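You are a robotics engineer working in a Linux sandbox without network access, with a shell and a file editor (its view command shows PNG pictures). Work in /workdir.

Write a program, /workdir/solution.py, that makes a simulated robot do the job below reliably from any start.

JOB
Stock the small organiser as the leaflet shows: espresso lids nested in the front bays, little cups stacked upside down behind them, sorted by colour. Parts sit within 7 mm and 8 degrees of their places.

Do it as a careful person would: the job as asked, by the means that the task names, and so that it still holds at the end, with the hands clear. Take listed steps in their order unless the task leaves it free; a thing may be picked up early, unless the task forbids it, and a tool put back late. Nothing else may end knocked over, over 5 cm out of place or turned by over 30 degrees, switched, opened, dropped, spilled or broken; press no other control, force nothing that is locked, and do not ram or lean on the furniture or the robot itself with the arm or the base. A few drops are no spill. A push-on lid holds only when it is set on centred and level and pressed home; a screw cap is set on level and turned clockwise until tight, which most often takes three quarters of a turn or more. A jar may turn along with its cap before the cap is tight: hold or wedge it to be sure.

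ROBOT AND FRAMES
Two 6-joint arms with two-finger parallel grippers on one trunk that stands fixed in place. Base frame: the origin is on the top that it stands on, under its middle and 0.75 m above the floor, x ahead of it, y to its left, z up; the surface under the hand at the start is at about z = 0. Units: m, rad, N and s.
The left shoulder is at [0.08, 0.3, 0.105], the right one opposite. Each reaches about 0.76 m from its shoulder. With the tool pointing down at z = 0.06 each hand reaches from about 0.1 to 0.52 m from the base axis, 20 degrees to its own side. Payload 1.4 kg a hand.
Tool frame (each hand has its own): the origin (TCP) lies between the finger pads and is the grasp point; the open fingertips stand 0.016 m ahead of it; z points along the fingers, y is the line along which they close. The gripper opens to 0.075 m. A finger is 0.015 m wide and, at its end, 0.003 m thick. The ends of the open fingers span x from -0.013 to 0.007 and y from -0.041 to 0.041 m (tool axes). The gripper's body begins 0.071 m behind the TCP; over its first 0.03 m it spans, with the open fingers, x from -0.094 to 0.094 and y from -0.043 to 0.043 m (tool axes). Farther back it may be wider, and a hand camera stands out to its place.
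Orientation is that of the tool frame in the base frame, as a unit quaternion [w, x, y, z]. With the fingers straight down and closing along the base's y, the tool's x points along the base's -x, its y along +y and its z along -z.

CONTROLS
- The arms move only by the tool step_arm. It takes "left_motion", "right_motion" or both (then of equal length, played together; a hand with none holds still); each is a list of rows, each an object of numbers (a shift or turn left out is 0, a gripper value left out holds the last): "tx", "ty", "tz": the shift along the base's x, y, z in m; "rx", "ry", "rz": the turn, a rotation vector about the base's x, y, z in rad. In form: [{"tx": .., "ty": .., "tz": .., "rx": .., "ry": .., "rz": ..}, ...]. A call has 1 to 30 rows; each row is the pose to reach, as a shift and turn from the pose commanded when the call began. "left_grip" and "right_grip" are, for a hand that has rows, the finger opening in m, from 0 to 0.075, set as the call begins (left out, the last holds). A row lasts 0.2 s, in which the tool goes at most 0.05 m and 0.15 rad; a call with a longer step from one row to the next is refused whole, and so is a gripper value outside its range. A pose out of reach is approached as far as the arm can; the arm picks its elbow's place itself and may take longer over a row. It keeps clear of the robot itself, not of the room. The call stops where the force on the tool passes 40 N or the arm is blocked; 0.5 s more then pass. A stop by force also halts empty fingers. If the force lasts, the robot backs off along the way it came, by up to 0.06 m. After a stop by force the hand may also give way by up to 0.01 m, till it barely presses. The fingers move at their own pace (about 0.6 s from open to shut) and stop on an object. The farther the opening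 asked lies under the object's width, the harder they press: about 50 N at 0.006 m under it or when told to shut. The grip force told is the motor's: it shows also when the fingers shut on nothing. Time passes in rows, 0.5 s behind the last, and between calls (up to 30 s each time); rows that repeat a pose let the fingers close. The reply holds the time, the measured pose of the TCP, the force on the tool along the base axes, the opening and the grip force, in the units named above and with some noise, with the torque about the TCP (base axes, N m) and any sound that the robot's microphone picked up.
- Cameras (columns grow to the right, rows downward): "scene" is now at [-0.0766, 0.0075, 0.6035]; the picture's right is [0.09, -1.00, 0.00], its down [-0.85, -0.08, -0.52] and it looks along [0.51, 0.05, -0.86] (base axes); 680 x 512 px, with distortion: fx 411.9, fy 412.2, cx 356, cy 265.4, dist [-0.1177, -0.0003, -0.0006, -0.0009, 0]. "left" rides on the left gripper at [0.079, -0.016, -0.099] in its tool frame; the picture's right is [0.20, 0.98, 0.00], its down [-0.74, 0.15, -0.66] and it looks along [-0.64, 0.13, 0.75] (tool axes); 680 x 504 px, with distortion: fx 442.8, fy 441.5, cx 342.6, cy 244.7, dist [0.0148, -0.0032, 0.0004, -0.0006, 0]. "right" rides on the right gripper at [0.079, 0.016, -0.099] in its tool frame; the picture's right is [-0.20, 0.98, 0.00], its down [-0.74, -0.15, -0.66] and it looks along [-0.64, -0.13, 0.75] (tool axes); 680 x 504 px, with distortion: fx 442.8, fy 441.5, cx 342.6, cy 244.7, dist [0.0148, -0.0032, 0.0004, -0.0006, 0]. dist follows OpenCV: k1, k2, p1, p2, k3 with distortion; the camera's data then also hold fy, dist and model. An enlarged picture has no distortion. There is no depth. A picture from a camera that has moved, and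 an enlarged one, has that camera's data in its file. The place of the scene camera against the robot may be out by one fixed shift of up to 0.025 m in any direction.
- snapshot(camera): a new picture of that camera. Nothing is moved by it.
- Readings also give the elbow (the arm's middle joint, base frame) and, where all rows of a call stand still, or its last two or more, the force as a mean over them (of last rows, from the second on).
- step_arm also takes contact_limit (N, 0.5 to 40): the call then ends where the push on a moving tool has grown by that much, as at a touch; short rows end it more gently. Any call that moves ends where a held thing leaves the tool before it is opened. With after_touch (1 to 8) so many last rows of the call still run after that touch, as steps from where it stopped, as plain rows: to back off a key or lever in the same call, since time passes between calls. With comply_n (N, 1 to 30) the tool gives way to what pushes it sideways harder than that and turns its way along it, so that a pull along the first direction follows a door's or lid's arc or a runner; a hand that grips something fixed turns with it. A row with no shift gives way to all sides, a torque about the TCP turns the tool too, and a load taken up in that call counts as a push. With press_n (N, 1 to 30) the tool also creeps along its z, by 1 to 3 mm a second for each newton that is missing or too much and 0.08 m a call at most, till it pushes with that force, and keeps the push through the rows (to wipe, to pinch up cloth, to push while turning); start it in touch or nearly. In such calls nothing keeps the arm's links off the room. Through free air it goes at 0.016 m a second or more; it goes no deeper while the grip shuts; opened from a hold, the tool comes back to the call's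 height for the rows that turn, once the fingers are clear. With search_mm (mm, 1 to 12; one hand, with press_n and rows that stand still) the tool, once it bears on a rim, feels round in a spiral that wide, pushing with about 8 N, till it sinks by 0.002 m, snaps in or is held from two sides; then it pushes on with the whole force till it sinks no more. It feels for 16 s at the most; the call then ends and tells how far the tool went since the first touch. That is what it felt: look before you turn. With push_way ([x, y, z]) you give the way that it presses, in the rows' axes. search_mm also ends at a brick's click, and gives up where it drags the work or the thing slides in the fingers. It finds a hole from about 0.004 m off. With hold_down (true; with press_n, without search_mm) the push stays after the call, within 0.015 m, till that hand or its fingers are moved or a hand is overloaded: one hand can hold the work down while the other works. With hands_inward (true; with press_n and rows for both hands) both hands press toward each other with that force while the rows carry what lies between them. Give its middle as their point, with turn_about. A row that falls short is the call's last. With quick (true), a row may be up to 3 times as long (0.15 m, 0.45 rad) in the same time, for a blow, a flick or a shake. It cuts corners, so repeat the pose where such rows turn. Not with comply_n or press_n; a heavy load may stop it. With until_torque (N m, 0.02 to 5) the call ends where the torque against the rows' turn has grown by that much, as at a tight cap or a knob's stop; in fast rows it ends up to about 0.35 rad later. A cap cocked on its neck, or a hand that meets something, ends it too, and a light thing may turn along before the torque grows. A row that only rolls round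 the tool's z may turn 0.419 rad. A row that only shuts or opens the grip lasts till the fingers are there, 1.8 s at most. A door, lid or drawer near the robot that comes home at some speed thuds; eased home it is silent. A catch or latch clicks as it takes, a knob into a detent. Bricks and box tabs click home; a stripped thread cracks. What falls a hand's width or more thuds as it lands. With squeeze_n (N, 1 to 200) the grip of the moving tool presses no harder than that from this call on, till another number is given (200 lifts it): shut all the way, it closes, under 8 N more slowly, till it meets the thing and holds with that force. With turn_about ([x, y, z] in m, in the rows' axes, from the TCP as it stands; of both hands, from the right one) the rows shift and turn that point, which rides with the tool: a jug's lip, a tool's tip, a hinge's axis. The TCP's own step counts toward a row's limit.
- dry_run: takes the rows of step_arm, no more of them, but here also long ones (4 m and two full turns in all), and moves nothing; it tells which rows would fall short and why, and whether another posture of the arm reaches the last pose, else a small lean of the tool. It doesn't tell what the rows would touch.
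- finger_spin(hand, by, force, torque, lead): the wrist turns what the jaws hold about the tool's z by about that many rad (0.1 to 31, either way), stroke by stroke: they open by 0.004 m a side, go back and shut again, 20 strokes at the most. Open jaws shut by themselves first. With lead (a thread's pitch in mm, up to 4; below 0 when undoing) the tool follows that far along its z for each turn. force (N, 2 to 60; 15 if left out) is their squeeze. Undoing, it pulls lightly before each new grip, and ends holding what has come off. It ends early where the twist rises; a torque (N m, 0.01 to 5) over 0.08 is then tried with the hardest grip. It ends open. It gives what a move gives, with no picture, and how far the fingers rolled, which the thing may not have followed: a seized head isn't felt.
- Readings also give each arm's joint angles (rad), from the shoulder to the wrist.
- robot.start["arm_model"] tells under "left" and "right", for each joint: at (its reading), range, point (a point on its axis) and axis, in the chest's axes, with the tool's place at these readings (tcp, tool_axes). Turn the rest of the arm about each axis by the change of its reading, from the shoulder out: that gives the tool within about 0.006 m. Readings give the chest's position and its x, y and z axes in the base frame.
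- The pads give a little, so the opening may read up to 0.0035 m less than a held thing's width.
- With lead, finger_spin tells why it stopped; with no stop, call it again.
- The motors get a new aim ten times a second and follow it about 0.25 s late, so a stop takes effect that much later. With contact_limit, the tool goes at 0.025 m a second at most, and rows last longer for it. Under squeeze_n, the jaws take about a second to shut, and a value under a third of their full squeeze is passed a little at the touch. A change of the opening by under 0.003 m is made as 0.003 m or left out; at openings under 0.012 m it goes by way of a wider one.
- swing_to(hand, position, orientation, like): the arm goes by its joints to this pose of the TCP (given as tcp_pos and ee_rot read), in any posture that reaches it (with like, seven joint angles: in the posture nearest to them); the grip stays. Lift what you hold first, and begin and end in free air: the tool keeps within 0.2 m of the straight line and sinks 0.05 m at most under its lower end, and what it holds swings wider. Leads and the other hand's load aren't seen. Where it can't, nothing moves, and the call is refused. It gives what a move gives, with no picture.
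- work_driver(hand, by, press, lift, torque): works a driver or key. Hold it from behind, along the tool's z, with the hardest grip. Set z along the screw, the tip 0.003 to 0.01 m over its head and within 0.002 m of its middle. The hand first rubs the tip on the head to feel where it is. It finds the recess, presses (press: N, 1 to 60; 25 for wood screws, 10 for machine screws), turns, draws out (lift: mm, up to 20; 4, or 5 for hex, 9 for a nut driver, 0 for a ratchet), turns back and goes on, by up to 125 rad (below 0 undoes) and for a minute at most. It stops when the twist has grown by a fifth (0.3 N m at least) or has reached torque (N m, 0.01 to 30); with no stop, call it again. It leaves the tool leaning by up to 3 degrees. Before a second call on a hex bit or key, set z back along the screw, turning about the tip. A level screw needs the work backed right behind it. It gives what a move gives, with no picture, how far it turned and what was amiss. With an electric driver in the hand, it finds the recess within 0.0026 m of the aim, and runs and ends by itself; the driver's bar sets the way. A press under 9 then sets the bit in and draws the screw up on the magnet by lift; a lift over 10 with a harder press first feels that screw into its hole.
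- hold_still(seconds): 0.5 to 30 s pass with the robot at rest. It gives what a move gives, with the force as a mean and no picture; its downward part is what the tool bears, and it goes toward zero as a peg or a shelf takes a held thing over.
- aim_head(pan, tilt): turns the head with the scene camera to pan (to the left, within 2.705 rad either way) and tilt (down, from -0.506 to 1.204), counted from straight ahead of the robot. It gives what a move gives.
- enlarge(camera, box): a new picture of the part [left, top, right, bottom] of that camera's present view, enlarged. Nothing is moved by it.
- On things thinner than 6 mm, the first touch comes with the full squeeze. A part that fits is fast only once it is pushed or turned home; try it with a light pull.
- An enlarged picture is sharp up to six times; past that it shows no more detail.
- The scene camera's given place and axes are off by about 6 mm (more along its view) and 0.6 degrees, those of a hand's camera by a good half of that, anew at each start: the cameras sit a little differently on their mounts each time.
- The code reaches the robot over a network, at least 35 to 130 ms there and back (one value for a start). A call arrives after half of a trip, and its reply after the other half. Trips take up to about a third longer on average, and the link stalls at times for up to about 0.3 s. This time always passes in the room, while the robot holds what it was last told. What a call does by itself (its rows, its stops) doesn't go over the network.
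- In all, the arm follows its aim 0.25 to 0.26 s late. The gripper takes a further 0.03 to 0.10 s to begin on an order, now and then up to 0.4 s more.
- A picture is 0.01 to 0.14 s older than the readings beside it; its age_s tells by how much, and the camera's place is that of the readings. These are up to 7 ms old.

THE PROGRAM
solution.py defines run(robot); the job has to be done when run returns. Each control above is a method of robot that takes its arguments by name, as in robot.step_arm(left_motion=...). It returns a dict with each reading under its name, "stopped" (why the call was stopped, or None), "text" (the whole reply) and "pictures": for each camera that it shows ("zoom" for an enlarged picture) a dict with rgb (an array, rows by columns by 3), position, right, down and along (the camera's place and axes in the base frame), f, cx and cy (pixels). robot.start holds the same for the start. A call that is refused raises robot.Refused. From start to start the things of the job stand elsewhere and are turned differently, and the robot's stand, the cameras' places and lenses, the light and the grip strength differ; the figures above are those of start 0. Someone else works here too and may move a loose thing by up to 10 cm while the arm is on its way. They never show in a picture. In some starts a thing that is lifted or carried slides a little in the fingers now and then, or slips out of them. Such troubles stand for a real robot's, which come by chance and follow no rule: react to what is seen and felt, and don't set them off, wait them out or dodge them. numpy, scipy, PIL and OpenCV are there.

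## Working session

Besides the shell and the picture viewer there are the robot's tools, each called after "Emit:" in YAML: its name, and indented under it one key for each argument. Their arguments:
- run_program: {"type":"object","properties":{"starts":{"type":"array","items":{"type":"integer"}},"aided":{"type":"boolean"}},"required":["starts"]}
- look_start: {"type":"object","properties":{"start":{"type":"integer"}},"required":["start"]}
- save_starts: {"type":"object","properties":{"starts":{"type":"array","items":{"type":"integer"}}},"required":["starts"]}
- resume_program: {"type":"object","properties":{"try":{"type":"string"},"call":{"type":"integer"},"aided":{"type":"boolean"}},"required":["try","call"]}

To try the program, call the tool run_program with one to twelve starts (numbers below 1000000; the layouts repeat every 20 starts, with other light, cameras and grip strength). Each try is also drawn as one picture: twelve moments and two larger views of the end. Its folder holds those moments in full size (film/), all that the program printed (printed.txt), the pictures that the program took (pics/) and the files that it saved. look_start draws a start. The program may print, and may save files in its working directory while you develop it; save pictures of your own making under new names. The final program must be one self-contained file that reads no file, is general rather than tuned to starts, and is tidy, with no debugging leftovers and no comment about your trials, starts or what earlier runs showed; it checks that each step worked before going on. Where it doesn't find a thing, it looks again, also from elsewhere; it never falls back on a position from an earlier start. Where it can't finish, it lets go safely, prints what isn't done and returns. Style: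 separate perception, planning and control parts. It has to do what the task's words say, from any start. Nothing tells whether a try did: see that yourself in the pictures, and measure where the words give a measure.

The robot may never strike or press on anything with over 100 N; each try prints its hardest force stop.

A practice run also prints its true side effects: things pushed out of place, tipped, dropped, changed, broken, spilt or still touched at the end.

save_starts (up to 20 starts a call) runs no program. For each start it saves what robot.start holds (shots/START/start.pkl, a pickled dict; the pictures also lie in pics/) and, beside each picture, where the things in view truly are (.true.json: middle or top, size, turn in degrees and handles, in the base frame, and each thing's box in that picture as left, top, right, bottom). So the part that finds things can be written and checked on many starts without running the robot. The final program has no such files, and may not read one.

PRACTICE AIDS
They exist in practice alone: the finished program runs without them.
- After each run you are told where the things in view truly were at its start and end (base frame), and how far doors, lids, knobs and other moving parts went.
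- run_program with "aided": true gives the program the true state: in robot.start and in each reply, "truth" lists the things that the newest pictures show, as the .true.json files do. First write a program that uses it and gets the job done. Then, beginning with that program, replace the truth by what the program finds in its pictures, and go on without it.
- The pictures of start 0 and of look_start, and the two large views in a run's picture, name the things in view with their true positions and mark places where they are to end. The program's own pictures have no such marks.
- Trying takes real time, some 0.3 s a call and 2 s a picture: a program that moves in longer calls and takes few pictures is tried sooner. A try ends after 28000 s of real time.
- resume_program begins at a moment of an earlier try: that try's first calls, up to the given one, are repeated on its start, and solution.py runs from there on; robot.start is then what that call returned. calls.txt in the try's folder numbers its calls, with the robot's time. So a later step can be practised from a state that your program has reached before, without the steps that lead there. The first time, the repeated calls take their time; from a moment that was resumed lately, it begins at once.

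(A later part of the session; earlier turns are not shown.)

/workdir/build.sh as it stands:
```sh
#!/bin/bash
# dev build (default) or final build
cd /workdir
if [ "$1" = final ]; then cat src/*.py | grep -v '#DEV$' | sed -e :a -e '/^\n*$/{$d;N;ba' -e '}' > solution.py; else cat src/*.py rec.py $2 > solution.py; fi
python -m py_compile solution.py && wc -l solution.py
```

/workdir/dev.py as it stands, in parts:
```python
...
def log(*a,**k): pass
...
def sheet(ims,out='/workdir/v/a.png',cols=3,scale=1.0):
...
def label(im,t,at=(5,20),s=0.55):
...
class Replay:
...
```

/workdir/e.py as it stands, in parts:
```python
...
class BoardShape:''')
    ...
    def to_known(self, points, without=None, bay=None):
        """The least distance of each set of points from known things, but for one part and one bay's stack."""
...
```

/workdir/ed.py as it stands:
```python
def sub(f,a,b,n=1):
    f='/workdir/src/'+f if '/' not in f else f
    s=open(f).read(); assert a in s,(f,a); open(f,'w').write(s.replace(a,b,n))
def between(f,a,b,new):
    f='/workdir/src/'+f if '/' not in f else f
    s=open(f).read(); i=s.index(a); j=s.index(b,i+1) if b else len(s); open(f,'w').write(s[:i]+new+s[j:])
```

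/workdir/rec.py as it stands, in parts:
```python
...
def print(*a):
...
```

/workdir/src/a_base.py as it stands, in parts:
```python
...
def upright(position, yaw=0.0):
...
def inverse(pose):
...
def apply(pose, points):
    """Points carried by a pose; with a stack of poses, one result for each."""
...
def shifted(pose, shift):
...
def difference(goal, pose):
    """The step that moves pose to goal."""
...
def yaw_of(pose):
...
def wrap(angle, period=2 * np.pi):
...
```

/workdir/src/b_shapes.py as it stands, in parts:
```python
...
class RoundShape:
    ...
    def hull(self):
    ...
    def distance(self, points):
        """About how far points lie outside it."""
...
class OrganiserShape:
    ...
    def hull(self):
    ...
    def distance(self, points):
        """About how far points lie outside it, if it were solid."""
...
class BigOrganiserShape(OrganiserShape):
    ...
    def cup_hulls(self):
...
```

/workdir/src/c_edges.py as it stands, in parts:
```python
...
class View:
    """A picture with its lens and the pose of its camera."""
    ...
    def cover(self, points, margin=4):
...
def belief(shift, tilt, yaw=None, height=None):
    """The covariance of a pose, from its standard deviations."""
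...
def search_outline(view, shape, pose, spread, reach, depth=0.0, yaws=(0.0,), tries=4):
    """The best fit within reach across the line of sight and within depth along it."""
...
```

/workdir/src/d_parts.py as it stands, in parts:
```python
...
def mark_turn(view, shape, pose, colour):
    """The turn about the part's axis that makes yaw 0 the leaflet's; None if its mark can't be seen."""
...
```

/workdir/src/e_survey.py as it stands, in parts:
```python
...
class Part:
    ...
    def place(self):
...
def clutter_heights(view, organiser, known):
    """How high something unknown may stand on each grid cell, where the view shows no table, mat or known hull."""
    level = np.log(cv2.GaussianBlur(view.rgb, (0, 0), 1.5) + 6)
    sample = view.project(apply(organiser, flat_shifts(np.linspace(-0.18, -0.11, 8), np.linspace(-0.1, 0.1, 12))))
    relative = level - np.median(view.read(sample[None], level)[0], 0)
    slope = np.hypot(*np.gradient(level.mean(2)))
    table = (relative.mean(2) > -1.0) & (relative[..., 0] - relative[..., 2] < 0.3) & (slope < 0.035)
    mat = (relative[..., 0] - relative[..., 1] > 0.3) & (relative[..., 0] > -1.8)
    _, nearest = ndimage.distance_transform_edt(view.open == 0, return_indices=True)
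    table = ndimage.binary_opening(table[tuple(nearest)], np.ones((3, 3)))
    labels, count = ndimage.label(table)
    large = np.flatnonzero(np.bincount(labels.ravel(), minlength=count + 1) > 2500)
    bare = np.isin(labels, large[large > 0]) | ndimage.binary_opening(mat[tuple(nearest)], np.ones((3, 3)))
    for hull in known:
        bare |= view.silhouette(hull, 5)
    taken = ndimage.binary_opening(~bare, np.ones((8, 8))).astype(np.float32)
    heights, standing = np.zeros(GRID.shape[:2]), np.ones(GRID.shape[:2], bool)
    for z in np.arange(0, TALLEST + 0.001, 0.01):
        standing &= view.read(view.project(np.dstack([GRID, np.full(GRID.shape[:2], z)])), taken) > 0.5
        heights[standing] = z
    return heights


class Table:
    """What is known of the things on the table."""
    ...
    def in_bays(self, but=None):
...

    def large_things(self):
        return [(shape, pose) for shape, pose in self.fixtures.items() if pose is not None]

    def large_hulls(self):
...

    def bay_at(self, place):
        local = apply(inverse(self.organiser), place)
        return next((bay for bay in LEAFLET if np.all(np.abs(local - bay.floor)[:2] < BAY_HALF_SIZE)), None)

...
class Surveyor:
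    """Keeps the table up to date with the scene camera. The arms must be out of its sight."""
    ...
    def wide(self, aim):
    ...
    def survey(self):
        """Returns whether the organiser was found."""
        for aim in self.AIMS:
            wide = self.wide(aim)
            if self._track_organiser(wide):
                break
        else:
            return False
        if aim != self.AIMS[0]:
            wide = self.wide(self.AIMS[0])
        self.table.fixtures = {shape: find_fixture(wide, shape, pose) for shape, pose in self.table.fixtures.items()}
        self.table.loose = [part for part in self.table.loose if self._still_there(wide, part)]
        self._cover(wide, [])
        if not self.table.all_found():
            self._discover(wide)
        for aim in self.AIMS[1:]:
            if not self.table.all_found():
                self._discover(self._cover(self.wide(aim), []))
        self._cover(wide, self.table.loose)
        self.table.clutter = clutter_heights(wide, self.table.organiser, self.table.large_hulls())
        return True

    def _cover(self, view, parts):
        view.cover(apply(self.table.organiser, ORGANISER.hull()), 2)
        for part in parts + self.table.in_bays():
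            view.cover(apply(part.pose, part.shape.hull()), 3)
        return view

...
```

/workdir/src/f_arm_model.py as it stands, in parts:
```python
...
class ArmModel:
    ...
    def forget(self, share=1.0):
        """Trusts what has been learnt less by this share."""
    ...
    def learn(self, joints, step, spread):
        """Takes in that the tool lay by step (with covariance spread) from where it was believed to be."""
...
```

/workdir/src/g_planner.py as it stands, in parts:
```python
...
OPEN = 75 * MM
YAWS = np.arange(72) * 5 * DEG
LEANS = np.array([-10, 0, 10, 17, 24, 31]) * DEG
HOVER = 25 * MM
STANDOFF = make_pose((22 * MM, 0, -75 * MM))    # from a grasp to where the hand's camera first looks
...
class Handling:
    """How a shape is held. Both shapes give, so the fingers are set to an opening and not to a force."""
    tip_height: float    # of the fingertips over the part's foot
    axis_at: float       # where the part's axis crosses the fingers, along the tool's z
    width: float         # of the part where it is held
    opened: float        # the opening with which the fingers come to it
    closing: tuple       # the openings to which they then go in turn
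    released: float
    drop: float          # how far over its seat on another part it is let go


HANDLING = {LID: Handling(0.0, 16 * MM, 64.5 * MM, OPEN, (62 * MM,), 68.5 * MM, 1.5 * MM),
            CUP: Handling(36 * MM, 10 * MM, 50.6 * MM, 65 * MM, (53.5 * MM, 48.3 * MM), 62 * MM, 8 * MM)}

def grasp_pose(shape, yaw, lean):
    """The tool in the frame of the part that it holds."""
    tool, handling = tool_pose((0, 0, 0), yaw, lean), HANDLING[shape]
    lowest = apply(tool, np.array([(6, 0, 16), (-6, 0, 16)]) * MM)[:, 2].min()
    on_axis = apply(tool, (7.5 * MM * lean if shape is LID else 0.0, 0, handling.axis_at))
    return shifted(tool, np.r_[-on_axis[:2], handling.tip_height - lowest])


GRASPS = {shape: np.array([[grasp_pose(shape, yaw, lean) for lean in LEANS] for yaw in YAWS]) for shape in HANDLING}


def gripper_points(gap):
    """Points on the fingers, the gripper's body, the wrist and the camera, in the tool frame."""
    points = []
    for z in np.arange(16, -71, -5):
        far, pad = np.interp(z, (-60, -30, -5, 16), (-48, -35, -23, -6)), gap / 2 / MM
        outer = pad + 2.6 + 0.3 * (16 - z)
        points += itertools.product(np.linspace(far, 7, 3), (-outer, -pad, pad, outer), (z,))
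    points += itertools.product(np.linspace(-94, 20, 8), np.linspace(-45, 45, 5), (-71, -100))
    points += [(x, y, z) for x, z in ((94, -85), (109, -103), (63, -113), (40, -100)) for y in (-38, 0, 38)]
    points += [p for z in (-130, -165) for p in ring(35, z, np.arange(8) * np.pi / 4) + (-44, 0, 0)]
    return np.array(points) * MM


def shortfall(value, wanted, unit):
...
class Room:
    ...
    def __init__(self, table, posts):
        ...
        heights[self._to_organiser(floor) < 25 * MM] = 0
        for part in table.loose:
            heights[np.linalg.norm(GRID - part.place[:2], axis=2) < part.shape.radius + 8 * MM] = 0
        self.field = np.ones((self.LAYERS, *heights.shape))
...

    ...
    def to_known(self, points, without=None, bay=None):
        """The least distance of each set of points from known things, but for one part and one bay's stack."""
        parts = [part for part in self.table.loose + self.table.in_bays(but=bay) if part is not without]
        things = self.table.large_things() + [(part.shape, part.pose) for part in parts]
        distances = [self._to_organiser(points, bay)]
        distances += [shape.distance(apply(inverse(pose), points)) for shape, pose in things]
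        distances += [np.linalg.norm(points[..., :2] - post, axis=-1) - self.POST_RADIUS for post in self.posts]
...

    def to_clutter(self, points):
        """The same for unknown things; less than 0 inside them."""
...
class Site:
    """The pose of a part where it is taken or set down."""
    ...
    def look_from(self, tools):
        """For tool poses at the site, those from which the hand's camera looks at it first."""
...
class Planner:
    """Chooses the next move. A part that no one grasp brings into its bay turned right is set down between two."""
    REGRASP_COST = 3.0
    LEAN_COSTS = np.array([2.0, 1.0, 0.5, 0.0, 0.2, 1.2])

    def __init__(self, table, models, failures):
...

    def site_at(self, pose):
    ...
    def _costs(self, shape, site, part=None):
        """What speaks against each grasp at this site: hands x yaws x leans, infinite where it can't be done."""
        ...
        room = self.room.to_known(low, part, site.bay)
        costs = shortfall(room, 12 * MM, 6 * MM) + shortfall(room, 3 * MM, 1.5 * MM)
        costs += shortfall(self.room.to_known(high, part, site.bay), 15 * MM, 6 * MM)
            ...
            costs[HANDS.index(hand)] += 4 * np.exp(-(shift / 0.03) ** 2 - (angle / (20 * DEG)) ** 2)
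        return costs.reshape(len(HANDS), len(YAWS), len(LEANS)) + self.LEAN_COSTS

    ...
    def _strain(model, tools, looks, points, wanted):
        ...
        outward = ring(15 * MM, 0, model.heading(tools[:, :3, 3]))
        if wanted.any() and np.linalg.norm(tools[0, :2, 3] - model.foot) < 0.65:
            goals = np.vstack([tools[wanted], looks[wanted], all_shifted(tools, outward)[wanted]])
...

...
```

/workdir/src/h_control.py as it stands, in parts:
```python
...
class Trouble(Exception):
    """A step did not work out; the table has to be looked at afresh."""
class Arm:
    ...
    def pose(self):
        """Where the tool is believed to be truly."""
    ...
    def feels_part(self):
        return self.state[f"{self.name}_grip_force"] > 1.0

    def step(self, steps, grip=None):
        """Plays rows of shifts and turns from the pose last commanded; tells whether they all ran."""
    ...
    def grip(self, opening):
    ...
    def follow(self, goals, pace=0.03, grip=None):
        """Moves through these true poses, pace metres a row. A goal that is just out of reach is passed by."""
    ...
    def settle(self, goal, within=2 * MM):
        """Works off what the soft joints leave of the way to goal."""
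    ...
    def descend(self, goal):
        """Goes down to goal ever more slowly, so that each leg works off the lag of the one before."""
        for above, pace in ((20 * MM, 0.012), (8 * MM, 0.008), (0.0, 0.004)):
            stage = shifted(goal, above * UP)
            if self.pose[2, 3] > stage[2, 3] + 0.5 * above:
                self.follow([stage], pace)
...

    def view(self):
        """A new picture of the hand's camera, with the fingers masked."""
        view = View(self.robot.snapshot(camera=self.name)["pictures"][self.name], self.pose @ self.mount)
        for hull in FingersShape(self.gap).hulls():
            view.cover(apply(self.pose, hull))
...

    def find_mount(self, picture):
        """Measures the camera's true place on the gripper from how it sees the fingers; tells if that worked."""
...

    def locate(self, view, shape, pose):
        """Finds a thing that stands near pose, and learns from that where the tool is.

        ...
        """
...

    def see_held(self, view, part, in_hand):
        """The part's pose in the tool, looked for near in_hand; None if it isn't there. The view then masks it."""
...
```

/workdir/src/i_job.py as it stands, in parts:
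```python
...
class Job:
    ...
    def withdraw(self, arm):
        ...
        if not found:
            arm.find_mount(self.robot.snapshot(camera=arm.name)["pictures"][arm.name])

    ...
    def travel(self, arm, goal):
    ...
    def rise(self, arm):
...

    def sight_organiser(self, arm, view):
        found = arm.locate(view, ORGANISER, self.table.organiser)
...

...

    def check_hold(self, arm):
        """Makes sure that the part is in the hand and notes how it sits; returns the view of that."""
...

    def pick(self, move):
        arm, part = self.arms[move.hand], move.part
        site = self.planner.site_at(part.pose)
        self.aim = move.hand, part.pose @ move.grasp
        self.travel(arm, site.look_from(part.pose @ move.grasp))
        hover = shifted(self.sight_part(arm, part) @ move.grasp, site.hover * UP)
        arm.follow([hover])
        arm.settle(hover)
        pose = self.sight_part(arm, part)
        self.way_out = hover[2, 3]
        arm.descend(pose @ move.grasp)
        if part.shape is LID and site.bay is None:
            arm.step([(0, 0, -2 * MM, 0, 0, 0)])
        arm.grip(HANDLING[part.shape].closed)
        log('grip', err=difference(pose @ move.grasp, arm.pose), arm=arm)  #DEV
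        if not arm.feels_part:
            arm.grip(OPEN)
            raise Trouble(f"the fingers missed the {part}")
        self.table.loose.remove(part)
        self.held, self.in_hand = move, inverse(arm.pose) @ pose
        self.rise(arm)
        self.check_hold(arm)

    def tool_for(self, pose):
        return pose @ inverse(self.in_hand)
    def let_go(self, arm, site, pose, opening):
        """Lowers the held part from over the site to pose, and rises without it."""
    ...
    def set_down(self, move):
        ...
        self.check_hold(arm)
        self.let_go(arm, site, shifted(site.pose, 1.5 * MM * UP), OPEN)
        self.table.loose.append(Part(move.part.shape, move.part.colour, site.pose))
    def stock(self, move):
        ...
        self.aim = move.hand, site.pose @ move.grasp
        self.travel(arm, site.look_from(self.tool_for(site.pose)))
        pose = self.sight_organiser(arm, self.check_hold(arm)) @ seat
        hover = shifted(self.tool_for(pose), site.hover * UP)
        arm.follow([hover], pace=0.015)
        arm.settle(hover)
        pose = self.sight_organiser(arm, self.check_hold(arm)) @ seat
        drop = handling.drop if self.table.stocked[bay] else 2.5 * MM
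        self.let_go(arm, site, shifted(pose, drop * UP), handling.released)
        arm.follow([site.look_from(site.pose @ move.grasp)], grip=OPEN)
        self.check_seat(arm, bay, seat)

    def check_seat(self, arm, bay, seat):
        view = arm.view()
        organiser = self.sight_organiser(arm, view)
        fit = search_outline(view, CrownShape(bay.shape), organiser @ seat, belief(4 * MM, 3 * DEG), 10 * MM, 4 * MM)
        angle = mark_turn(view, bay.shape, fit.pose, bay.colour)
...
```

```bash
cd /workdir; cat > t18.py <<'E'
from dev import *
np.set_printoptions(precision=0,suppress=True,linewidth=220)
ims=[]
for d in ['008_start29','008_start13']:
    r=Replay.__new__(Replay); r.rec=pickle.load(open('runs/'+d+'/log.pkl','rb')); r.start=r.rec[0][2]; r.k=4
    t=Table(); s=Surveyor(r,t); s.survey(); models={h:Arm(r,h).model for h in HANDS}; P=Planner(t,models,[])
    part=max([p for p in t.loose if p.shape is CUP],key=lambda p:p.place[1]); part.pose=upright(part.place)
    tools=part.pose@GRASPS[CUP].reshape(-1,4,4); pts=gripper_points(HANDLING[CUP].opened); low=apply(tools,pts)
    room=P.room.to_known(low,part).reshape(72,6); cl=P.room.to_clutter(low).reshape(72,6); c=P._costs(CUP,Site(part.pose),part)
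    idx=np.r_[48:72:2,0:26:2]
    print(d,part); print('yaw  ',wrap(YAWS[idx])/DEG)
    for l in (0,1,3,5): print('room',int(LEANS[l]/DEG),room[idx,l]/MM)
    for l in (0,1,3,5): print('cost',int(LEANS[l]/DEG),np.minimum(c[0,idx,l],99))
    ims.append(cv2.resize(np.dstack([np.uint8(np.clip(t.clutter/0.15*255,0,255))]*3)[::-1,::-1],None,fx=2,fy=2,interpolation=0))
    for sh,p in t.large_things()+[(ORGANISER,t.organiser)]+[(q.shape,q.pose) for q in t.loose]:
        g=(apply(p,sh.hull())[:,:2]-GRID_ORIGIN)/GRID_PITCH; px=np.c_[(319-g[:,1])*2,(209-g[:,0])*2].astype(np.int32)
        cv2.polylines(ims[-1],[cv2.convexHull(px)],True,(255,0,0))
sheet(ims,cols=2)
E
python t18.py
```

```text
008_start29 white cup at (0.428, 0.188)
yaw   [-120. -110. -100.  -90.  -80.  -70.  -60.  -50.  -40.  -30.  -20.  -10.    0.   10.   20.   30.   40.   50.   60.   70.   80.   90.  100.  110.  120.]
room -10 [  5.  -2.  -1.   8.  21.  24.  22.  15.   7.  -0.  -6.  -8. -12. -21. -29. -30. -30. -30. -30. -30. -30. -30. -27. -28. -28.]
room 0 [-14. -22. -13.   1.   6.  14.   9.   5.  -2.  -7.  -9.  -9. -12. -18. -21. -20. -19. -17. -13. -13. -13. -13. -13. -16. -21.]
room 17 [-30. -34. -29. -29. -22. -12. -11. -13. -15. -15. -13. -11.  -9. -10. -10.  -9.  -6.  -2.   2.   8.   7.   7.   7.   4.  -2.]
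room 31 [-59. -59. -59. -59. -51. -40. -29. -23. -22. -19. -17. -12.  -8.  -5.  -4.  -0.   4.   9.  16.  19.  15.  15.  15.  15.  15.]
cost -10 [16. 99. 99. 99. 99. 99. 99. 99. 99. 99. 99. 99. 99. 99. 99. 99. 99. 99. 99. 99. 99. 99. 99. 99. 99.]
cost 0 [99. 99. 99. 21. 13. 15. 21. 26. 36. 99. 99. 99. 99. 99. 99. 99. 99. 99. 99. 99. 99. 99. 99. 99. 99.]
cost 17 [99. 99. 99. 99. 99. 99. 99. 99. 99. 99. 99. 99. 99. 99. 99. 99. 99. 99. 15. 12. 99. 99. 99. 99. 99.]
cost 31 [99. 99. 99. 99. 99. 99. 99. 99. 99. 99. 99. 99. 99. 99. 99. 16. 17. 13. 13. 99. 99. 99. 99. 99. 99.]
008_start13 white cup at (0.555, 0.294)
yaw   [-120. -110. -100.  -90.  -80.  -70.  -60.  -50.  -40.  -30.  -20.  -10.    0.   10.   20.   30.   40.   50.   60.   70.   80.   90.  100.  110.  120.]
room -10 [ -8. -23. -30. -21. -22. -19. -27. -29. -20. -11.  -3.  -8. -10. -10. -18. -19. -25. -31. -29. -31. -40. -43. -40. -36. -34.]
room 0 [ -6. -24. -37. -31. -40. -31. -39. -32. -15.  -5.  -9. -10. -10. -13. -13. -19. -24. -23. -20. -31. -37. -31. -28. -28. -30.]
room 17 [ -9. -26. -38. -30. -36. -30. -35. -32. -30. -28. -21. -14. -10. -10. -12. -12. -10.  -6. -12. -15.  -9. -14. -28. -32. -34.]
room 31 [-23. -24. -45. -60. -60. -60. -60. -60. -59. -47. -29. -17. -10.  -7.  -5.  -2.   3.   6.   7.  11.  -9. -29. -48. -46. -48.]
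cost -10 [99. 99. 99. 99. 99. 99. 99. 99. 99. 99. 99. 99. 99. 99. 99. 99. 99. 99. 99. 99. 99. 99. 99. 99. 99.]
cost 0 [99. 99. 99. 99. 99. 99. 99. 99. 99. 99. 99. 99. 99. 99. 99. 99. 99. 99. 99. 99. 99. 99. 99. 99. 99.]
cost 17 [99. 99. 99. 99. 99. 99. 99. 99. 99. 99. 99. 99. 99. 99. 99. 99. 99. 99. 99. 99. 99. 99. 99. 99. 99.]
cost 31 [99. 99. 99. 99. 99. 99. 99. 99. 99. 99. 99. 99. 99. 99. 99. 99.  7. 11. 13. 99. 99. 99. 99. 99. 99.]
```

View /workdir/v/a.png

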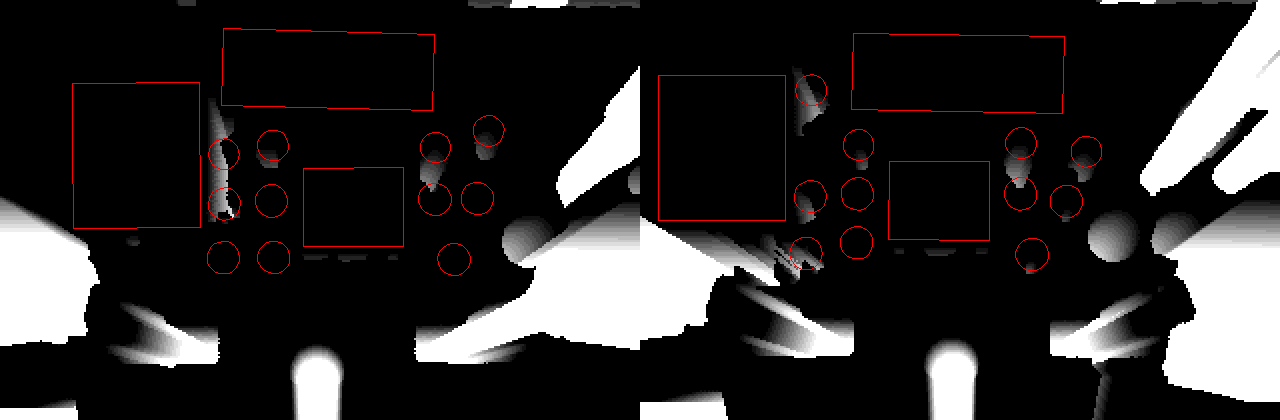

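```bash
cd /workdir; cat > e.py <<'E'
from ed import *
sub('e_survey.py','''    _, nearest = ndimage.distance_transform_edt(view.open == 0, return_indices=True)
    table = ndimage.binary_opening(table[tuple(nearest)], np.ones((3, 3)))
    labels, count = ndimage.label(table)
''','''    labels, count = ndimage.label(ndimage.binary_opening(table, np.ones((3, 3))))
''')
sub('e_survey.py','ndimage.binary_opening(mat[tuple(nearest)], np.ones((3, 3)))','ndimage.binary_opening(mat, np.ones((3, 3)))')
sub('e_survey.py','''        self._cover(wide, self.table.loose)
        self.table.clutter = clutter_heights(wide, self.table.organiser, self.table.large_hulls())''','''        self.table.clutter = clutter_heights(wide, self.table.organiser, self.table.hulls())''')
between('e_survey.py','    def large_things','    def bay_at','''    def things(self):
        """The shape and pose of all known things but the organiser."""
        fixtures = [(shape, pose) for shape, pose in self.fixtures.items() if pose is not None]
        return fixtures + [(part.shape, part.pose) for part in self.loose + self.in_bays()]

    def hulls(self):
        hulls = [apply(pose, shape.hull()) for shape, pose in [(ORGANISER, self.organiser), *self.things()]]
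        big = self.fixtures[BIG_ORGANISER]
        return hulls if big is None else hulls + [apply(big, hull) for hull in BIG_ORGANISER.cup_hulls()]

''')
sub('e_survey.py','''    def things(self):
        """The shape and pose of all known things but the organiser."""
        fixtures = [(shape, pose) for shape, pose in self.fixtures.items() if pose is not None]
        return fixtures + [(part.shape, part.pose) for part in self.loose + self.in_bays()]
''','''    def things(self, but_part=None, but_bay=None):
        """The shape and pose of the known things, the organiser aside."""
        fixtures = [(shape, pose) for shape, pose in self.fixtures.items() if pose is not None]
        return fixtures + [(part.shape, part.pose) for part in self.loose + self.in_bays(but_bay) if part is not but_part]
''')
sub('e_survey.py','''    def _cover(self, view, parts):
        view.cover(apply(self.table.organiser, ORGANISER.hull()), 2)
        for part in parts + self.table.in_bays():''','''    def _cover(self, view):
        view.cover(apply(self.table.organiser, ORGANISER.hull()), 2)
        for part in self.table.in_bays():''')
sub('e_survey.py','self._cover(wide, [])','self._cover(wide)')
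sub('e_survey.py','self._cover(self.wide(aim), [])','self._cover(self.wide(aim))')
sub('g_planner.py','''        parts = [part for part in self.table.loose + self.table.in_bays(but=bay) if part is not without]
        things = self.table.large_things() + [(part.shape, part.pose) for part in parts]
''','')
sub('g_planner.py','for shape, pose in things]','for shape, pose in self.table.things(without, bay)]')
sub('g_planner.py','''        for part in table.loose:
            heights''','''        if table.fixtures[BIG_ORGANISER] is not None:
            heights[BIG_ORGANISER.distance(apply(inverse(table.fixtures[BIG_ORGANISER]), floor)) < 60 * MM] = 0
        for part in table.loose:
            heights''')
sub('g_planner.py','LEANS = np.array([-10, 0, 10, 17, 24, 31]) * DEG\n','')
sub('g_planner.py','''    drop: float          # how far over its seat on another part it is let go
''','''    drop: float          # how far over its seat on another part it is let go
    leans: dict          # of the tool, in degrees, and what speaks against each
''')
between('g_planner.py','HANDLING = {','def grasp_pose','''HANDLING = {LID: Handling(0.0, 16 * MM, 64.5 * MM, OPEN, (62 * MM,), 68.5 * MM, 1.5 * MM,
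                          {-10: 2.0, 0: 1.0, 10: 0.5, 17: 0.0, 24: 0.2, 31: 1.2}),
            CUP: Handling(36 * MM, 10 * MM, 50.6 * MM, 65 * MM, (53.5 * MM, 48.3 * MM), 62 * MM, 8 * MM,
                          {0: 1.0, 10: 0.4, 17: 0.0, 24: 0.2, 31: 0.8, 38: 1.5, 45: 2.5})}


''')
between('g_planner.py','GRASPS = {','def gripper_points','''GRASPS = {shape: np.array([[grasp_pose(shape, yaw, lean * DEG) for lean in handling.leans] for yaw in YAWS])
          for shape, handling in HANDLING.items()}


''')
sub('g_planner.py','    LEAN_COSTS = np.array([2.0, 1.0, 0.5, 0.0, 0.2, 1.2])\n','')
sub('g_planner.py','costs.reshape(len(HANDS), len(YAWS), len(LEANS)) + self.LEAN_COSTS','costs.reshape(len(HANDS), len(YAWS), -1) + list(HANDLING[shape].leans.values())')
sub('g_planner.py','costs = shortfall(room, 12 * MM, 6 * MM) + shortfall','costs = shortfall(room, 12 * MM, 6 * MM if site.bay else 4 * MM) + shortfall')
sub('g_planner.py','model.foot) < 0.65','model.foot) < 0.7')

# control
sub('h_control.py','_grip_force"] > 1.0','_grip_force"] > 0.35')
sub('h_control.py','((20 * MM, 0.012), (8 * MM, 0.008), (0.0, 0.004))','((40 * MM, 0.015), (20 * MM, 0.012), (8 * MM, 0.008), (0.0, 0.004))')
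sub('h_control.py','stage[2, 3] + 0.5 * above:','stage[2, 3] + 0.35 * above:')
between('h_control.py','    def locate(','    def see_held','''    def locate(self, view, shape, pose, lately=None):
        """Finds a thing that stands near pose, and learns from that where the tool is.

        Returns the thing's pose as the tool now has it, or None; lately is what the look just before returned.
        The view's pose is brought up to date.
        """
        tool, carry = self.pose, np.eye(6)
        carry[:3, 3:] = np.cross(np.eye(3), pose[:3, 3] - tool[:3, 3]).T
        if lately is None:
            doubt = carry @ self.model.doubt(self.joints) @ carry.T
            reach = min(5 * MM + 2.5 * np.sqrt(np.diag(doubt)[:3].max()), 0.06)
            yaws = np.array([0, -4, 4]) * DEG if shape is ORGANISER else (0.0,)
            spread = 2 * doubt + belief(reach / 2, 0.0, yaw=3 * DEG, height=0.0)
            fit = search_outline(view, shape, pose, spread, reach, min(reach / 2, 0.016), yaws)
        else:
            fit = search_outline(view, shape, lately, belief(3 * MM, 0.7 * DEG), 4 * MM, tries=2)
        log('locate', fit=fit, err=difference(fit.pose, pose if lately is None else lately), again=lately is not None)  #DEV
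        if fit.seen < 0.1 and lately is not None:
            return lately
        if fit.support < 0.45 or fit.seen < 0.1:
            self.model.forget(0.05)
            return None
        in_tool = inverse(tool) @ fit.pose
        noise = belief(2 * MM, 0.1 * DEG, yaw=0.5 * DEG if shape is ORGANISER else 1.0, height=0.5 * MM)
        back = np.linalg.inv(carry)
        self.model.learn(self.joints, back @ difference(pose, fit.pose), back @ (4 * fit.spread + noise) @ back.T)
        view.pose = self.pose @ self.mount
        return self.pose @ in_tool

''')

# job
between('i_job.py','    def sight_organiser','    def check_hold','''    def sight_organiser(self, arm, view, lately=None):
        for part in self.table.in_bays():
            if part.shape is CUP:
                view.cover(apply(part.pose, CUP.hull()), 8)
        found = arm.locate(view, ORGANISER, self.table.organiser, lately)
        if found is None:
            raise Trouble("the organiser is not where it was")
        return upright(found[:3, 3], yaw_of(found))

    def sight_part(self, arm, part, lately=None):
        view = arm.view()
        found = arm.locate(view, part.shape, part.pose, lately)
        if found is None:
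            raise Trouble(f"the {part} is not there")
        angle = mark_turn(view, part.shape, found, part.colour)
        log('mark', mark=angle)  #DEV
        if angle is not None:
            part.pose = upright(part.place, yaw_of(found) + angle)
            if abs(angle) > 12 * DEG:
                raise Trouble(f"the {part} is turned otherwise than it seemed")
        return upright(found[:3, 3], yaw_of(part.pose))

''')
between('i_job.py','    def pick(','    def tool_for','''    def pick(self, move):
        arm, part, handling = self.arms[move.hand], move.part, HANDLING[move.part.shape]
        site = self.planner.site_at(part.pose)
        self.aim = move.hand, part.pose @ move.grasp
        self.travel(arm, site.look_from(part.pose @ move.grasp))
        pose = self.sight_part(arm, part)
        hover = shifted(pose @ move.grasp, site.hover * UP)
        arm.follow([hover], grip=handling.opened)
        arm.settle(hover)
        pose = self.sight_part(arm, part, pose)
        self.way_out = hover[2, 3]
        arm.descend(pose @ move.grasp)
        if part.shape is LID and site.bay is None:
            arm.step([(0, 0, -2 * MM, 0, 0, 0)])
        for opening in handling.closing:
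            arm.grip(opening)
        log('grip', err=difference(pose @ move.grasp, arm.pose), arm=arm)  #DEV
        self.table.loose.remove(part)
        self.held, self.in_hand = move, inverse(arm.pose) @ pose
        self.rise(arm)
        self.check_hold(arm)

''')
sub('i_job.py','shifted(site.pose, 1.5 * MM * UP), OPEN)','shifted(site.pose, 1.5 * MM * UP), HANDLING[move.part.shape].opened)')
between('i_job.py','        self.travel(arm, site.look_from(self.tool_for','        fit = search_outline(view, Crown','''        self.travel(arm, site.look_from(self.tool_for(site.pose)))
        organiser = self.sight_organiser(arm, self.check_hold(arm))
        tool = self.tool_for(organiser @ seat)
        arm.follow([shifted(tool, site.clear * UP), shifted(tool, site.hover * UP)], pace=0.015)
        arm.settle(shifted(tool, site.hover * UP))
        organiser = self.sight_organiser(arm, self.check_hold(arm), organiser)
        drop = handling.drop if self.table.stocked[bay] else 2.5 * MM
        self.let_go(arm, site, shifted(organiser @ seat, drop * UP), handling.released)
        arm.follow([shifted(tool, site.clear * UP), site.look_from(tool)], grip=OPEN)
        self.check_seat(arm, bay, seat, organiser)

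    def check_seat(self, arm, bay, seat, organiser):
        organiser = self.sight_organiser(arm, arm.view(), organiser)
        view = arm.view()
''')
E
python e.py; sed -i 's/t.large_things()+\[(ORGANISER,t.organiser)\]+\[(q.shape,q.pose) for q in t.loose\]/t.things()+[(ORGANISER,t.organiser)]/; s/reshape(72,6)/reshape(72,7)/g; s/for l in (0,1,3,5)/for l in (0,2,4,5,6)/; s/int(LEANS\[l\]\/DEG)/list(HANDLING[CUP].leans)[l]/' t18.py; sed -i 's/t.large_things()/t.things()[:2]/' t6.py; python t18.py | grep -v "^room [01]"
```

```text
008_start29 white cup at (0.428, 0.188)
yaw   [-120. -110. -100.  -90.  -80.  -70.  -60.  -50.  -40.  -30.  -20.  -10.    0.   10.   20.   30.   40.   50.   60.   70.   80.   90.  100.  110.  120.]
room 31 [-59. -59. -59. -59. -51. -40. -29. -23. -22. -19. -17. -12.  -8.  -5.  -4.  -0.   4.   9.  16.  19.  15.  15.  15.  15.  15.]
room 38 [-75. -75. -75. -75. -66. -55. -45. -34. -26. -22. -19. -14.  -8.  -3.  -0.   4.   8.  15.   5.  10.   5.   3.  10.  16.  16.]
room 45 [-89. -88. -86. -89. -82. -71. -61. -50. -40. -32. -24. -15.  -8.  -1.   3.   7.  13.  12.   3.  10.   4.   1.   9.  15.   9.]
cost 0 [99. 99. 99. 15.  4.  4.  6. 11. 31. 99. 99. 99. 99. 99. 99. 99. 99. 99. 99. 99. 99. 99. 99. 99. 99.]
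cost 17 [99. 99. 99. 99. 99. 99. 99. 99. 99. 99. 99. 99. 99. 99. 99. 99. 99. 99.  8.  2. 99. 99. 99. 99. 99.]
cost 31 [99. 99. 99. 99. 99. 99. 99. 99. 99. 99. 99. 99. 99. 99. 99. 15.  6.  2.  2. 99. 99. 99. 99. 99. 99.]
cost 38 [99. 99. 99. 99. 99. 99. 99. 99. 99. 99. 99. 99. 99. 99. 15.  6.  3.  2.  6. 99. 99. 99. 99. 99. 99.]
cost 45 [99. 99. 99. 99. 99. 99. 99. 99. 99. 99. 99. 99. 99. 20.  8.  4.  3.  3.  9. 99. 99. 99. 99. 99. 99.]
008_start13 white cup at (0.555, 0.294)
yaw   [-120. -110. -100.  -90.  -80.  -70.  -60.  -50.  -40.  -30.  -20.  -10.    0.   10.   20.   30.   40.   50.   60.   70.   80.   90.  100.  110.  120.]
room 31 [-23. -24. -45. -60. -60. -60. -60. -60. -59. -47. -29. -17. -10.  -7.  -5.  -2.   3.   6.   7.  11.  -9. -29. -48. -46. -48.]
room 38 [-29. -30. -45. -68. -73. -74. -71. -75. -64. -54. -38. -18. -10.  -5.  -2.  -1.  -1.  -1.  -1.   4. -17. -37. -58. -49. -51.]
room 45 [-33. -32. -45. -68. -89. -84. -85. -89. -79. -61. -39. -20. -10.  -4. -11. -11. -13.  -7. -15.  -4. -25. -45. -65. -58. -53.]
cost 0 [99. 99. 99. 99. 99. 99. 99. 99. 99. 99. 99. 99. 99. 99. 99. 99. 99. 99. 99. 99. 99. 99. 99. 99. 99.]
cost 17 [99. 99. 99. 99. 99. 99. 99. 99. 99. 99. 99. 99. 99. 99. 99. 99. 99. 99. 99. 99. 99. 99. 99. 99. 99.]
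cost 31 [99. 99. 99. 99. 99. 99. 99. 99. 99. 99. 99. 99. 99. 99. 99. 99.  7.  5.  4. 99. 99. 99. 99. 99. 99.]
cost 38 [99. 99. 99. 99. 99. 99. 99. 99. 99. 99. 99. 99. 99. 99. 99. 18. 18. 19. 20. 99. 99. 99. 99. 99. 99.]
cost 45 [99. 99. 99. 99. 99. 99. 99. 99. 99. 99. 99. 99. 99. 99. 99. 99. 99. 99. 99. 99. 99. 99. 99. 99. 99.]
```

View /workdir/v/a.png

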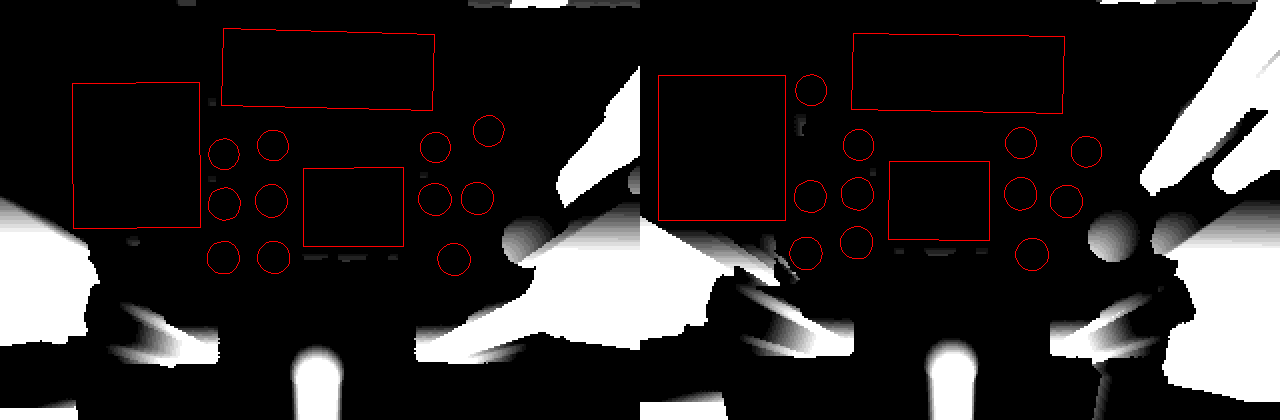

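```bash
cd /workdir; cat > e.py <<'E'
from ed import *
between('h_control.py','    def view(self):','        for hull in Fingers','''    def picture(self):
        return self.robot.snapshot(camera=self.name)["pictures"][self.name]

    def view(self, picture=None):
        """A picture of the hand's camera from where it is now, with the fingers masked."""
        view = View(picture or self.picture(), self.pose @ self.mount)
''')
sub('i_job.py','''        organiser = self.sight_organiser(arm, arm.view(), organiser)
        view = arm.view()
''','''        picture = arm.picture()
        organiser = self.sight_organiser(arm, arm.view(picture), organiser)
        view = arm.view(picture)
''')
sub('i_job.py','arm.find_mount(self.robot.snapshot(camera=arm.name)["pictures"][arm.name])','arm.find_mount(arm.picture())')
E
python e.py; ./build.sh; python t6.py 13 | cut -c1-150 | head -8
```

```text
1721 solution.py
runs/008_start13 [array([513.,   1.]), array([441., 471.])]
  white cup at (0.450, -0.126)   right lean 17 yaw    5 ->   30 BAY         cost   1.6 | known  16  11 clut 113 101 true 176 170 | z 141 rt  19 176 | 
  white cup at (0.555, 0.294)    left  lean 31 yaw   45 ->   -5 BAY         cost   5.3 | known   6  14 clut 112 100 true   5  45 | z 168 rt  19  18 | 
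  brown cup at (0.446, 0.199)    left  lean 17 yaw   -1 ->  -25 BAY         cost   0.2 | known  14  12 clut  64 131 true  83  83 | z 183 rt  28  95 | 
  brown cup at (0.432, -0.257)   right lean 17 yaw  -39 ->   55 BAY         cost   0.3 | known  59  12 clut  51 163 true  47  72 | z 170 rt  14  47 | 
  black lid at (0.333, -0.217)   right lean 17 yaw  -45 ->  100 (130,  -83) cost  10.0 | known  19  32 clut  17  33 true  75 115 | z  57 rt  22  75 | 
  black lid at (0.130, -0.080)   left  lean 17 yaw  -95 ->   -0 BAY         cost   6.4 | known  36   1 clut  42  56 true 283 241 | z  87 rt  15 264 | 
  black lid at (0.250, 0.203)    left  lean 10 yaw  -70 ->   -0 BAY         cost   7.5 | known  18   1 clut  16  60 true  44  74 | z  87 rt  21  99 | 
```

Emit:
run_program:
  starts: [29,33,21,0]
  aided: true

```text
start 29: the program ran to its end; ended at 748 s after 452 calls; force stops 0; side effects: none; picture: runs/014_start29/film.png
truly, at the start (base frame, m): small organiser middle [0.332, -0.075, 0.033], turned -90.0 degrees; little paper cup middle [0.45, -0.239, 0.031], turned -112.0 degrees; little paper cup middle [0.437, 0.183, 0.031], turned -45.0 degrees; little paper cup middle [0.455, 0.085, 0.031], turned -70.0 degrees; little paper cup middle [0.483, -0.346, 0.031], turned 3.0 degrees; espresso lid middle [0.227, -0.276, 0.008], turned -51.0 degrees; espresso lid middle [0.349, -0.323, 0.008], turned 9.0 degrees; espresso lid middle [0.339, 0.183, 0.008], turned 116.0 degrees; espresso lid middle [0.232, 0.085, 0.008], turned -155.0 degrees; espresso lid middle [0.345, 0.089, 0.008], turned -130.0 degrees; espresso lid middle [0.232, 0.185, 0.008], turned -44.0 degrees; espresso lid middle [0.349, -0.238, 0.008], turned 36.0 degrees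; cup lid middle [0.346, 0.287, 0.041], turned 120.0 degrees; cup lid middle [0.346, 0.287, 0.035], turned 30.0 degrees; cup lid middle [0.346, 0.287, 0.029], turned -60.0 degrees; paper cup middle [0.526, 0.287, 0.157], turned 157.0 degrees
truly, at the end (base frame, m): small organiser middle [0.331, -0.075, 0.033], turned -90.0 degrees; little paper cup middle [0.368, -0.027, 0.059], turned -89.0 degrees; little paper cup middle [0.368, -0.027, 0.071], turned 91.0 degrees; little paper cup middle [0.368, -0.126, 0.071], turned -90.0 degrees; little paper cup middle [0.368, -0.126, 0.059], turned 90.0 degrees; espresso lid middle [0.292, -0.124, 0.024], turned -90.0 degrees; espresso lid middle [0.292, -0.124, 0.019], turned -89.0 degrees; espresso lid middle [0.292, -0.124, 0.029], turned -90.0 degrees; espresso lid middle [0.292, -0.123, 0.014], turned -88.0 degrees; espresso lid middle [0.293, -0.025, 0.019], turned -90.0 degrees; espresso lid middle [0.293, -0.026, 0.014], turned -90.0 degrees; espresso lid middle [0.293, -0.025, 0.024], turned -90.0 degrees; sponge middle [0.035, -0.57, 0.016]; cup lid middle [0.265, -0.425, 0.009], turned 10.0 degrees; teaspoon middle [0.155, -0.6, 0.007], turned -82.0 degrees; cup lid middle [0.265, -0.55, 0.009], turned -60.0 degrees
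Trying again, because the organiser is not where it was.

start 33: the program ran to its end; ended at 774 s after 459 calls; force stops 0; side effects: none; picture: runs/014_start33/film.png
truly, at the start (base frame, m): small organiser middle [0.332, 0.025, 0.033], turned -90.0 degrees; little paper cup middle [0.447, -0.138, 0.031], turned -115.0 degrees; little paper cup middle [0.548, 0.281, 0.031], turned -40.0 degrees; little paper cup middle [0.442, 0.187, 0.031], turned -65.0 degrees; little paper cup middle [0.432, -0.269, 0.031], turned -4.0 degrees; espresso lid middle [0.225, -0.161, 0.008], turned -37.0 degrees; espresso lid middle [0.332, -0.23, 0.008], turned 33.0 degrees; espresso lid middle [0.339, 0.283, 0.008], turned 116.0 degrees; espresso lid middle [0.247, 0.19, 0.008], turned -161.0 degrees; espresso lid middle [0.345, 0.189, 0.008], turned -130.0 degrees; espresso lid middle [0.225, 0.291, 0.008], turned -60.0 degrees; espresso lid middle [0.349, -0.138, 0.008], turned 36.0 degrees; cup lid middle [0.346, 0.387, 0.041], turned 120.0 degrees; cup lid middle [0.346, 0.387, 0.035], turned 30.0 degrees; paper cup middle [0.39, -0.42, 0.065], turned -70.0 degrees; paper cup middle [0.526, 0.388, 0.157], turned 157.0 degrees
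truly, at the end (base frame, m): small organiser middle [0.332, 0.025, 0.033], turned -90.0 degrees; little paper cup middle [0.368, 0.076, 0.059], turned -88.0 degrees; little paper cup middle [0.368, 0.076, 0.071], turned -88.0 degrees; little paper cup middle [0.368, -0.025, 0.059], turned -90.0 degrees; little paper cup middle [0.368, -0.025, 0.071], turned 90.0 degrees; espresso lid middle [0.294, -0.024, 0.024], turned -89.0 degrees; espresso lid middle [0.294, -0.024, 0.019], turned -88.0 degrees; espresso lid middle [0.294, -0.025, 0.029], turned -89.0 degrees; espresso lid middle [0.294, -0.024, 0.014], turned -88.0 degrees; espresso lid middle [0.294, 0.074, 0.014], turned -91.0 degrees; espresso lid middle [0.294, 0.074, 0.024], turned -89.0 degrees; espresso lid middle [0.294, 0.074, 0.019], turned -89.0 degrees; sponge middle [0.035, -0.47, 0.016]; teaspoon middle [0.155, -0.5, 0.007], turned -82.0 degrees; mug middle [0.235, -0.595, 0.048], turned -110.0 degrees; cup lid middle [0.265, -0.45, 0.009], turned -60.0 degrees
Trying again, because the white cup at (0.468, -0.132) is not there.
Trying again, because something is in the left hand's way.
Trying again, because something is in the left hand's way.
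Trying again, because something is in the left hand's way.

start 21: the program ran to its end; ended at 860 s after 468 calls; force stops 0; side effects: none; picture: runs/014_start21/film.png
truly, at the start (base frame, m): small organiser middle [0.282, 0.025, 0.033], turned -90.0 degrees; little paper cup middle [0.397, -0.138, 0.031], turned -115.0 degrees; little paper cup middle [0.387, 0.283, 0.031], turned -45.0 degrees; little paper cup middle [0.392, 0.187, 0.031], turned -65.0 degrees; little paper cup middle [0.391, -0.23, 0.031], turned 4.0 degrees; espresso lid middle [0.177, -0.14, 0.008], turned -70.0 degrees; espresso lid middle [0.282, -0.23, 0.008], turned 33.0 degrees; espresso lid middle [0.289, 0.283, 0.008], turned 116.0 degrees; espresso lid middle [0.187, 0.189, 0.008], turned -164.0 degrees; espresso lid middle [0.295, 0.189, 0.008], turned -130.0 degrees; espresso lid middle [0.176, 0.293, 0.008], turned -56.0 degrees; espresso lid middle [0.299, -0.138, 0.008], turned 36.0 degrees; paper cup middle [0.34, -0.42, 0.065], turned -70.0 degrees; paper cup middle [0.476, 0.387, 0.157], turned 157.0 degrees; paper cup middle [0.476, 0.387, 0.173], turned 112.0 degrees; cup lid middle [0.296, 0.387, 0.041], turned 120.0 degrees
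truly, at the end (base frame, m): small organiser middle [0.282, 0.024, 0.033], turned -90.0 degrees; little paper cup middle [0.319, 0.073, 0.059], turned -89.0 degrees; little paper cup middle [0.319, 0.073, 0.071], turned -89.0 degrees; little paper cup middle [0.318, -0.026, 0.059], turned -90.0 degrees; little paper cup middle [0.318, -0.026, 0.071], turned 90.0 degrees; espresso lid middle [0.242, -0.025, 0.019], turned -89.0 degrees; espresso lid middle [0.242, -0.025, 0.024], turned -89.0 degrees; espresso lid middle [0.242, -0.025, 0.029], turned -89.0 degrees; espresso lid middle [0.242, -0.025, 0.014], turned -89.0 degrees; espresso lid middle [0.243, 0.073, 0.014], turned -91.0 degrees; espresso lid middle [0.176, 0.293, 0.008], turned -56.0 degrees; espresso lid middle [0.243, 0.073, 0.019], turned -89.0 degrees; teaspoon middle [0.105, -0.5, 0.007], turned -82.0 degrees; cup lid middle [0.215, -0.45, 0.009], turned -60.0 degrees; mug middle [0.185, -0.595, 0.048], turned -110.0 degrees; sponge middle [-0.015, -0.47, 0.016]
Trying again, because something is in the left hand's way.
Trying again, because the left arm does not get to where it should.
Trying again, because the left arm does not get to where it should.
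Trying again, because the left arm does not get to where it should.
Trying again, because the left arm does not get to where it should.
Trying again, because something is in the left hand's way.
Trying again, because the left arm does not get to where it should.
Trying again, because the left arm does not get to where it should.
Not done: 1 of the white lids not in place.

start 0: the program ran to its end; ended at 801 s after 446 calls; force stops 0; side effects: none; picture: runs/014_start0/film.png
truly, at the start (base frame, m): small organiser middle [0.332, 0.025, 0.033], turned -90.0 degrees; little paper cup middle [0.447, -0.138, 0.031], turned -115.0 degrees; little paper cup middle [0.437, 0.283, 0.031], turned -45.0 degrees; little paper cup middle [0.457, 0.183, 0.031], turned -66.0 degrees; little paper cup middle [0.462, -0.26, 0.031], turned 4.0 degrees; espresso lid middle [0.238, -0.161, 0.008], turned -60.0 degrees; espresso lid middle [0.332, -0.23, 0.008], turned 33.0 degrees; espresso lid middle [0.339, 0.283, 0.008], turned 116.0 degrees; espresso lid middle [0.247, 0.19, 0.008], turned -161.0 degrees; espresso lid middle [0.345, 0.189, 0.008], turned -130.0 degrees; espresso lid middle [0.226, 0.287, 0.008], turned -62.0 degrees; espresso lid middle [0.349, -0.138, 0.008], turned 36.0 degrees; cup lid middle [0.346, 0.387, 0.041], turned 120.0 degrees; cup lid middle [0.346, 0.387, 0.035], turned 30.0 degrees; paper cup middle [0.39, -0.42, 0.065], turned -70.0 degrees; paper cup middle [0.526, 0.388, 0.157], turned 157.0 degrees
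truly, at the end (base frame, m): small organiser middle [0.28, 0.006, 0.033], turned -95.0 degrees; little paper cup middle [0.322, 0.051, 0.059], turned -94.0 degrees; little paper cup middle [0.322, 0.051, 0.071], turned -94.0 degrees; little paper cup middle [0.311, -0.048, 0.059], turned -96.0 degrees; little paper cup middle [0.311, -0.048, 0.071], turned 84.0 degrees; espresso lid middle [0.238, -0.039, 0.014], turned -94.0 degrees; espresso lid middle [0.238, -0.039, 0.024], turned -95.0 degrees; espresso lid middle [0.238, -0.039, 0.029], turned -93.0 degrees; espresso lid middle [0.238, -0.039, 0.019], turned -95.0 degrees; espresso lid middle [0.246, 0.058, 0.014], turned -94.0 degrees; espresso lid middle [0.246, 0.058, 0.024], turned -95.0 degrees; espresso lid middle [0.246, 0.058, 0.019], turned -93.0 degrees; teaspoon middle [0.155, -0.5, 0.007], turned -82.0 degrees; sponge middle [0.035, -0.47, 0.016]; mug middle [0.235, -0.595, 0.048], turned -110.0 degrees; cup lid middle [0.265, -0.45, 0.009], turned -60.0 degrees
Trying again, because the organiser has been moved.
Trying again, because something is in the left hand's way.
Trying again, because the right arm does not get to where it should.
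```

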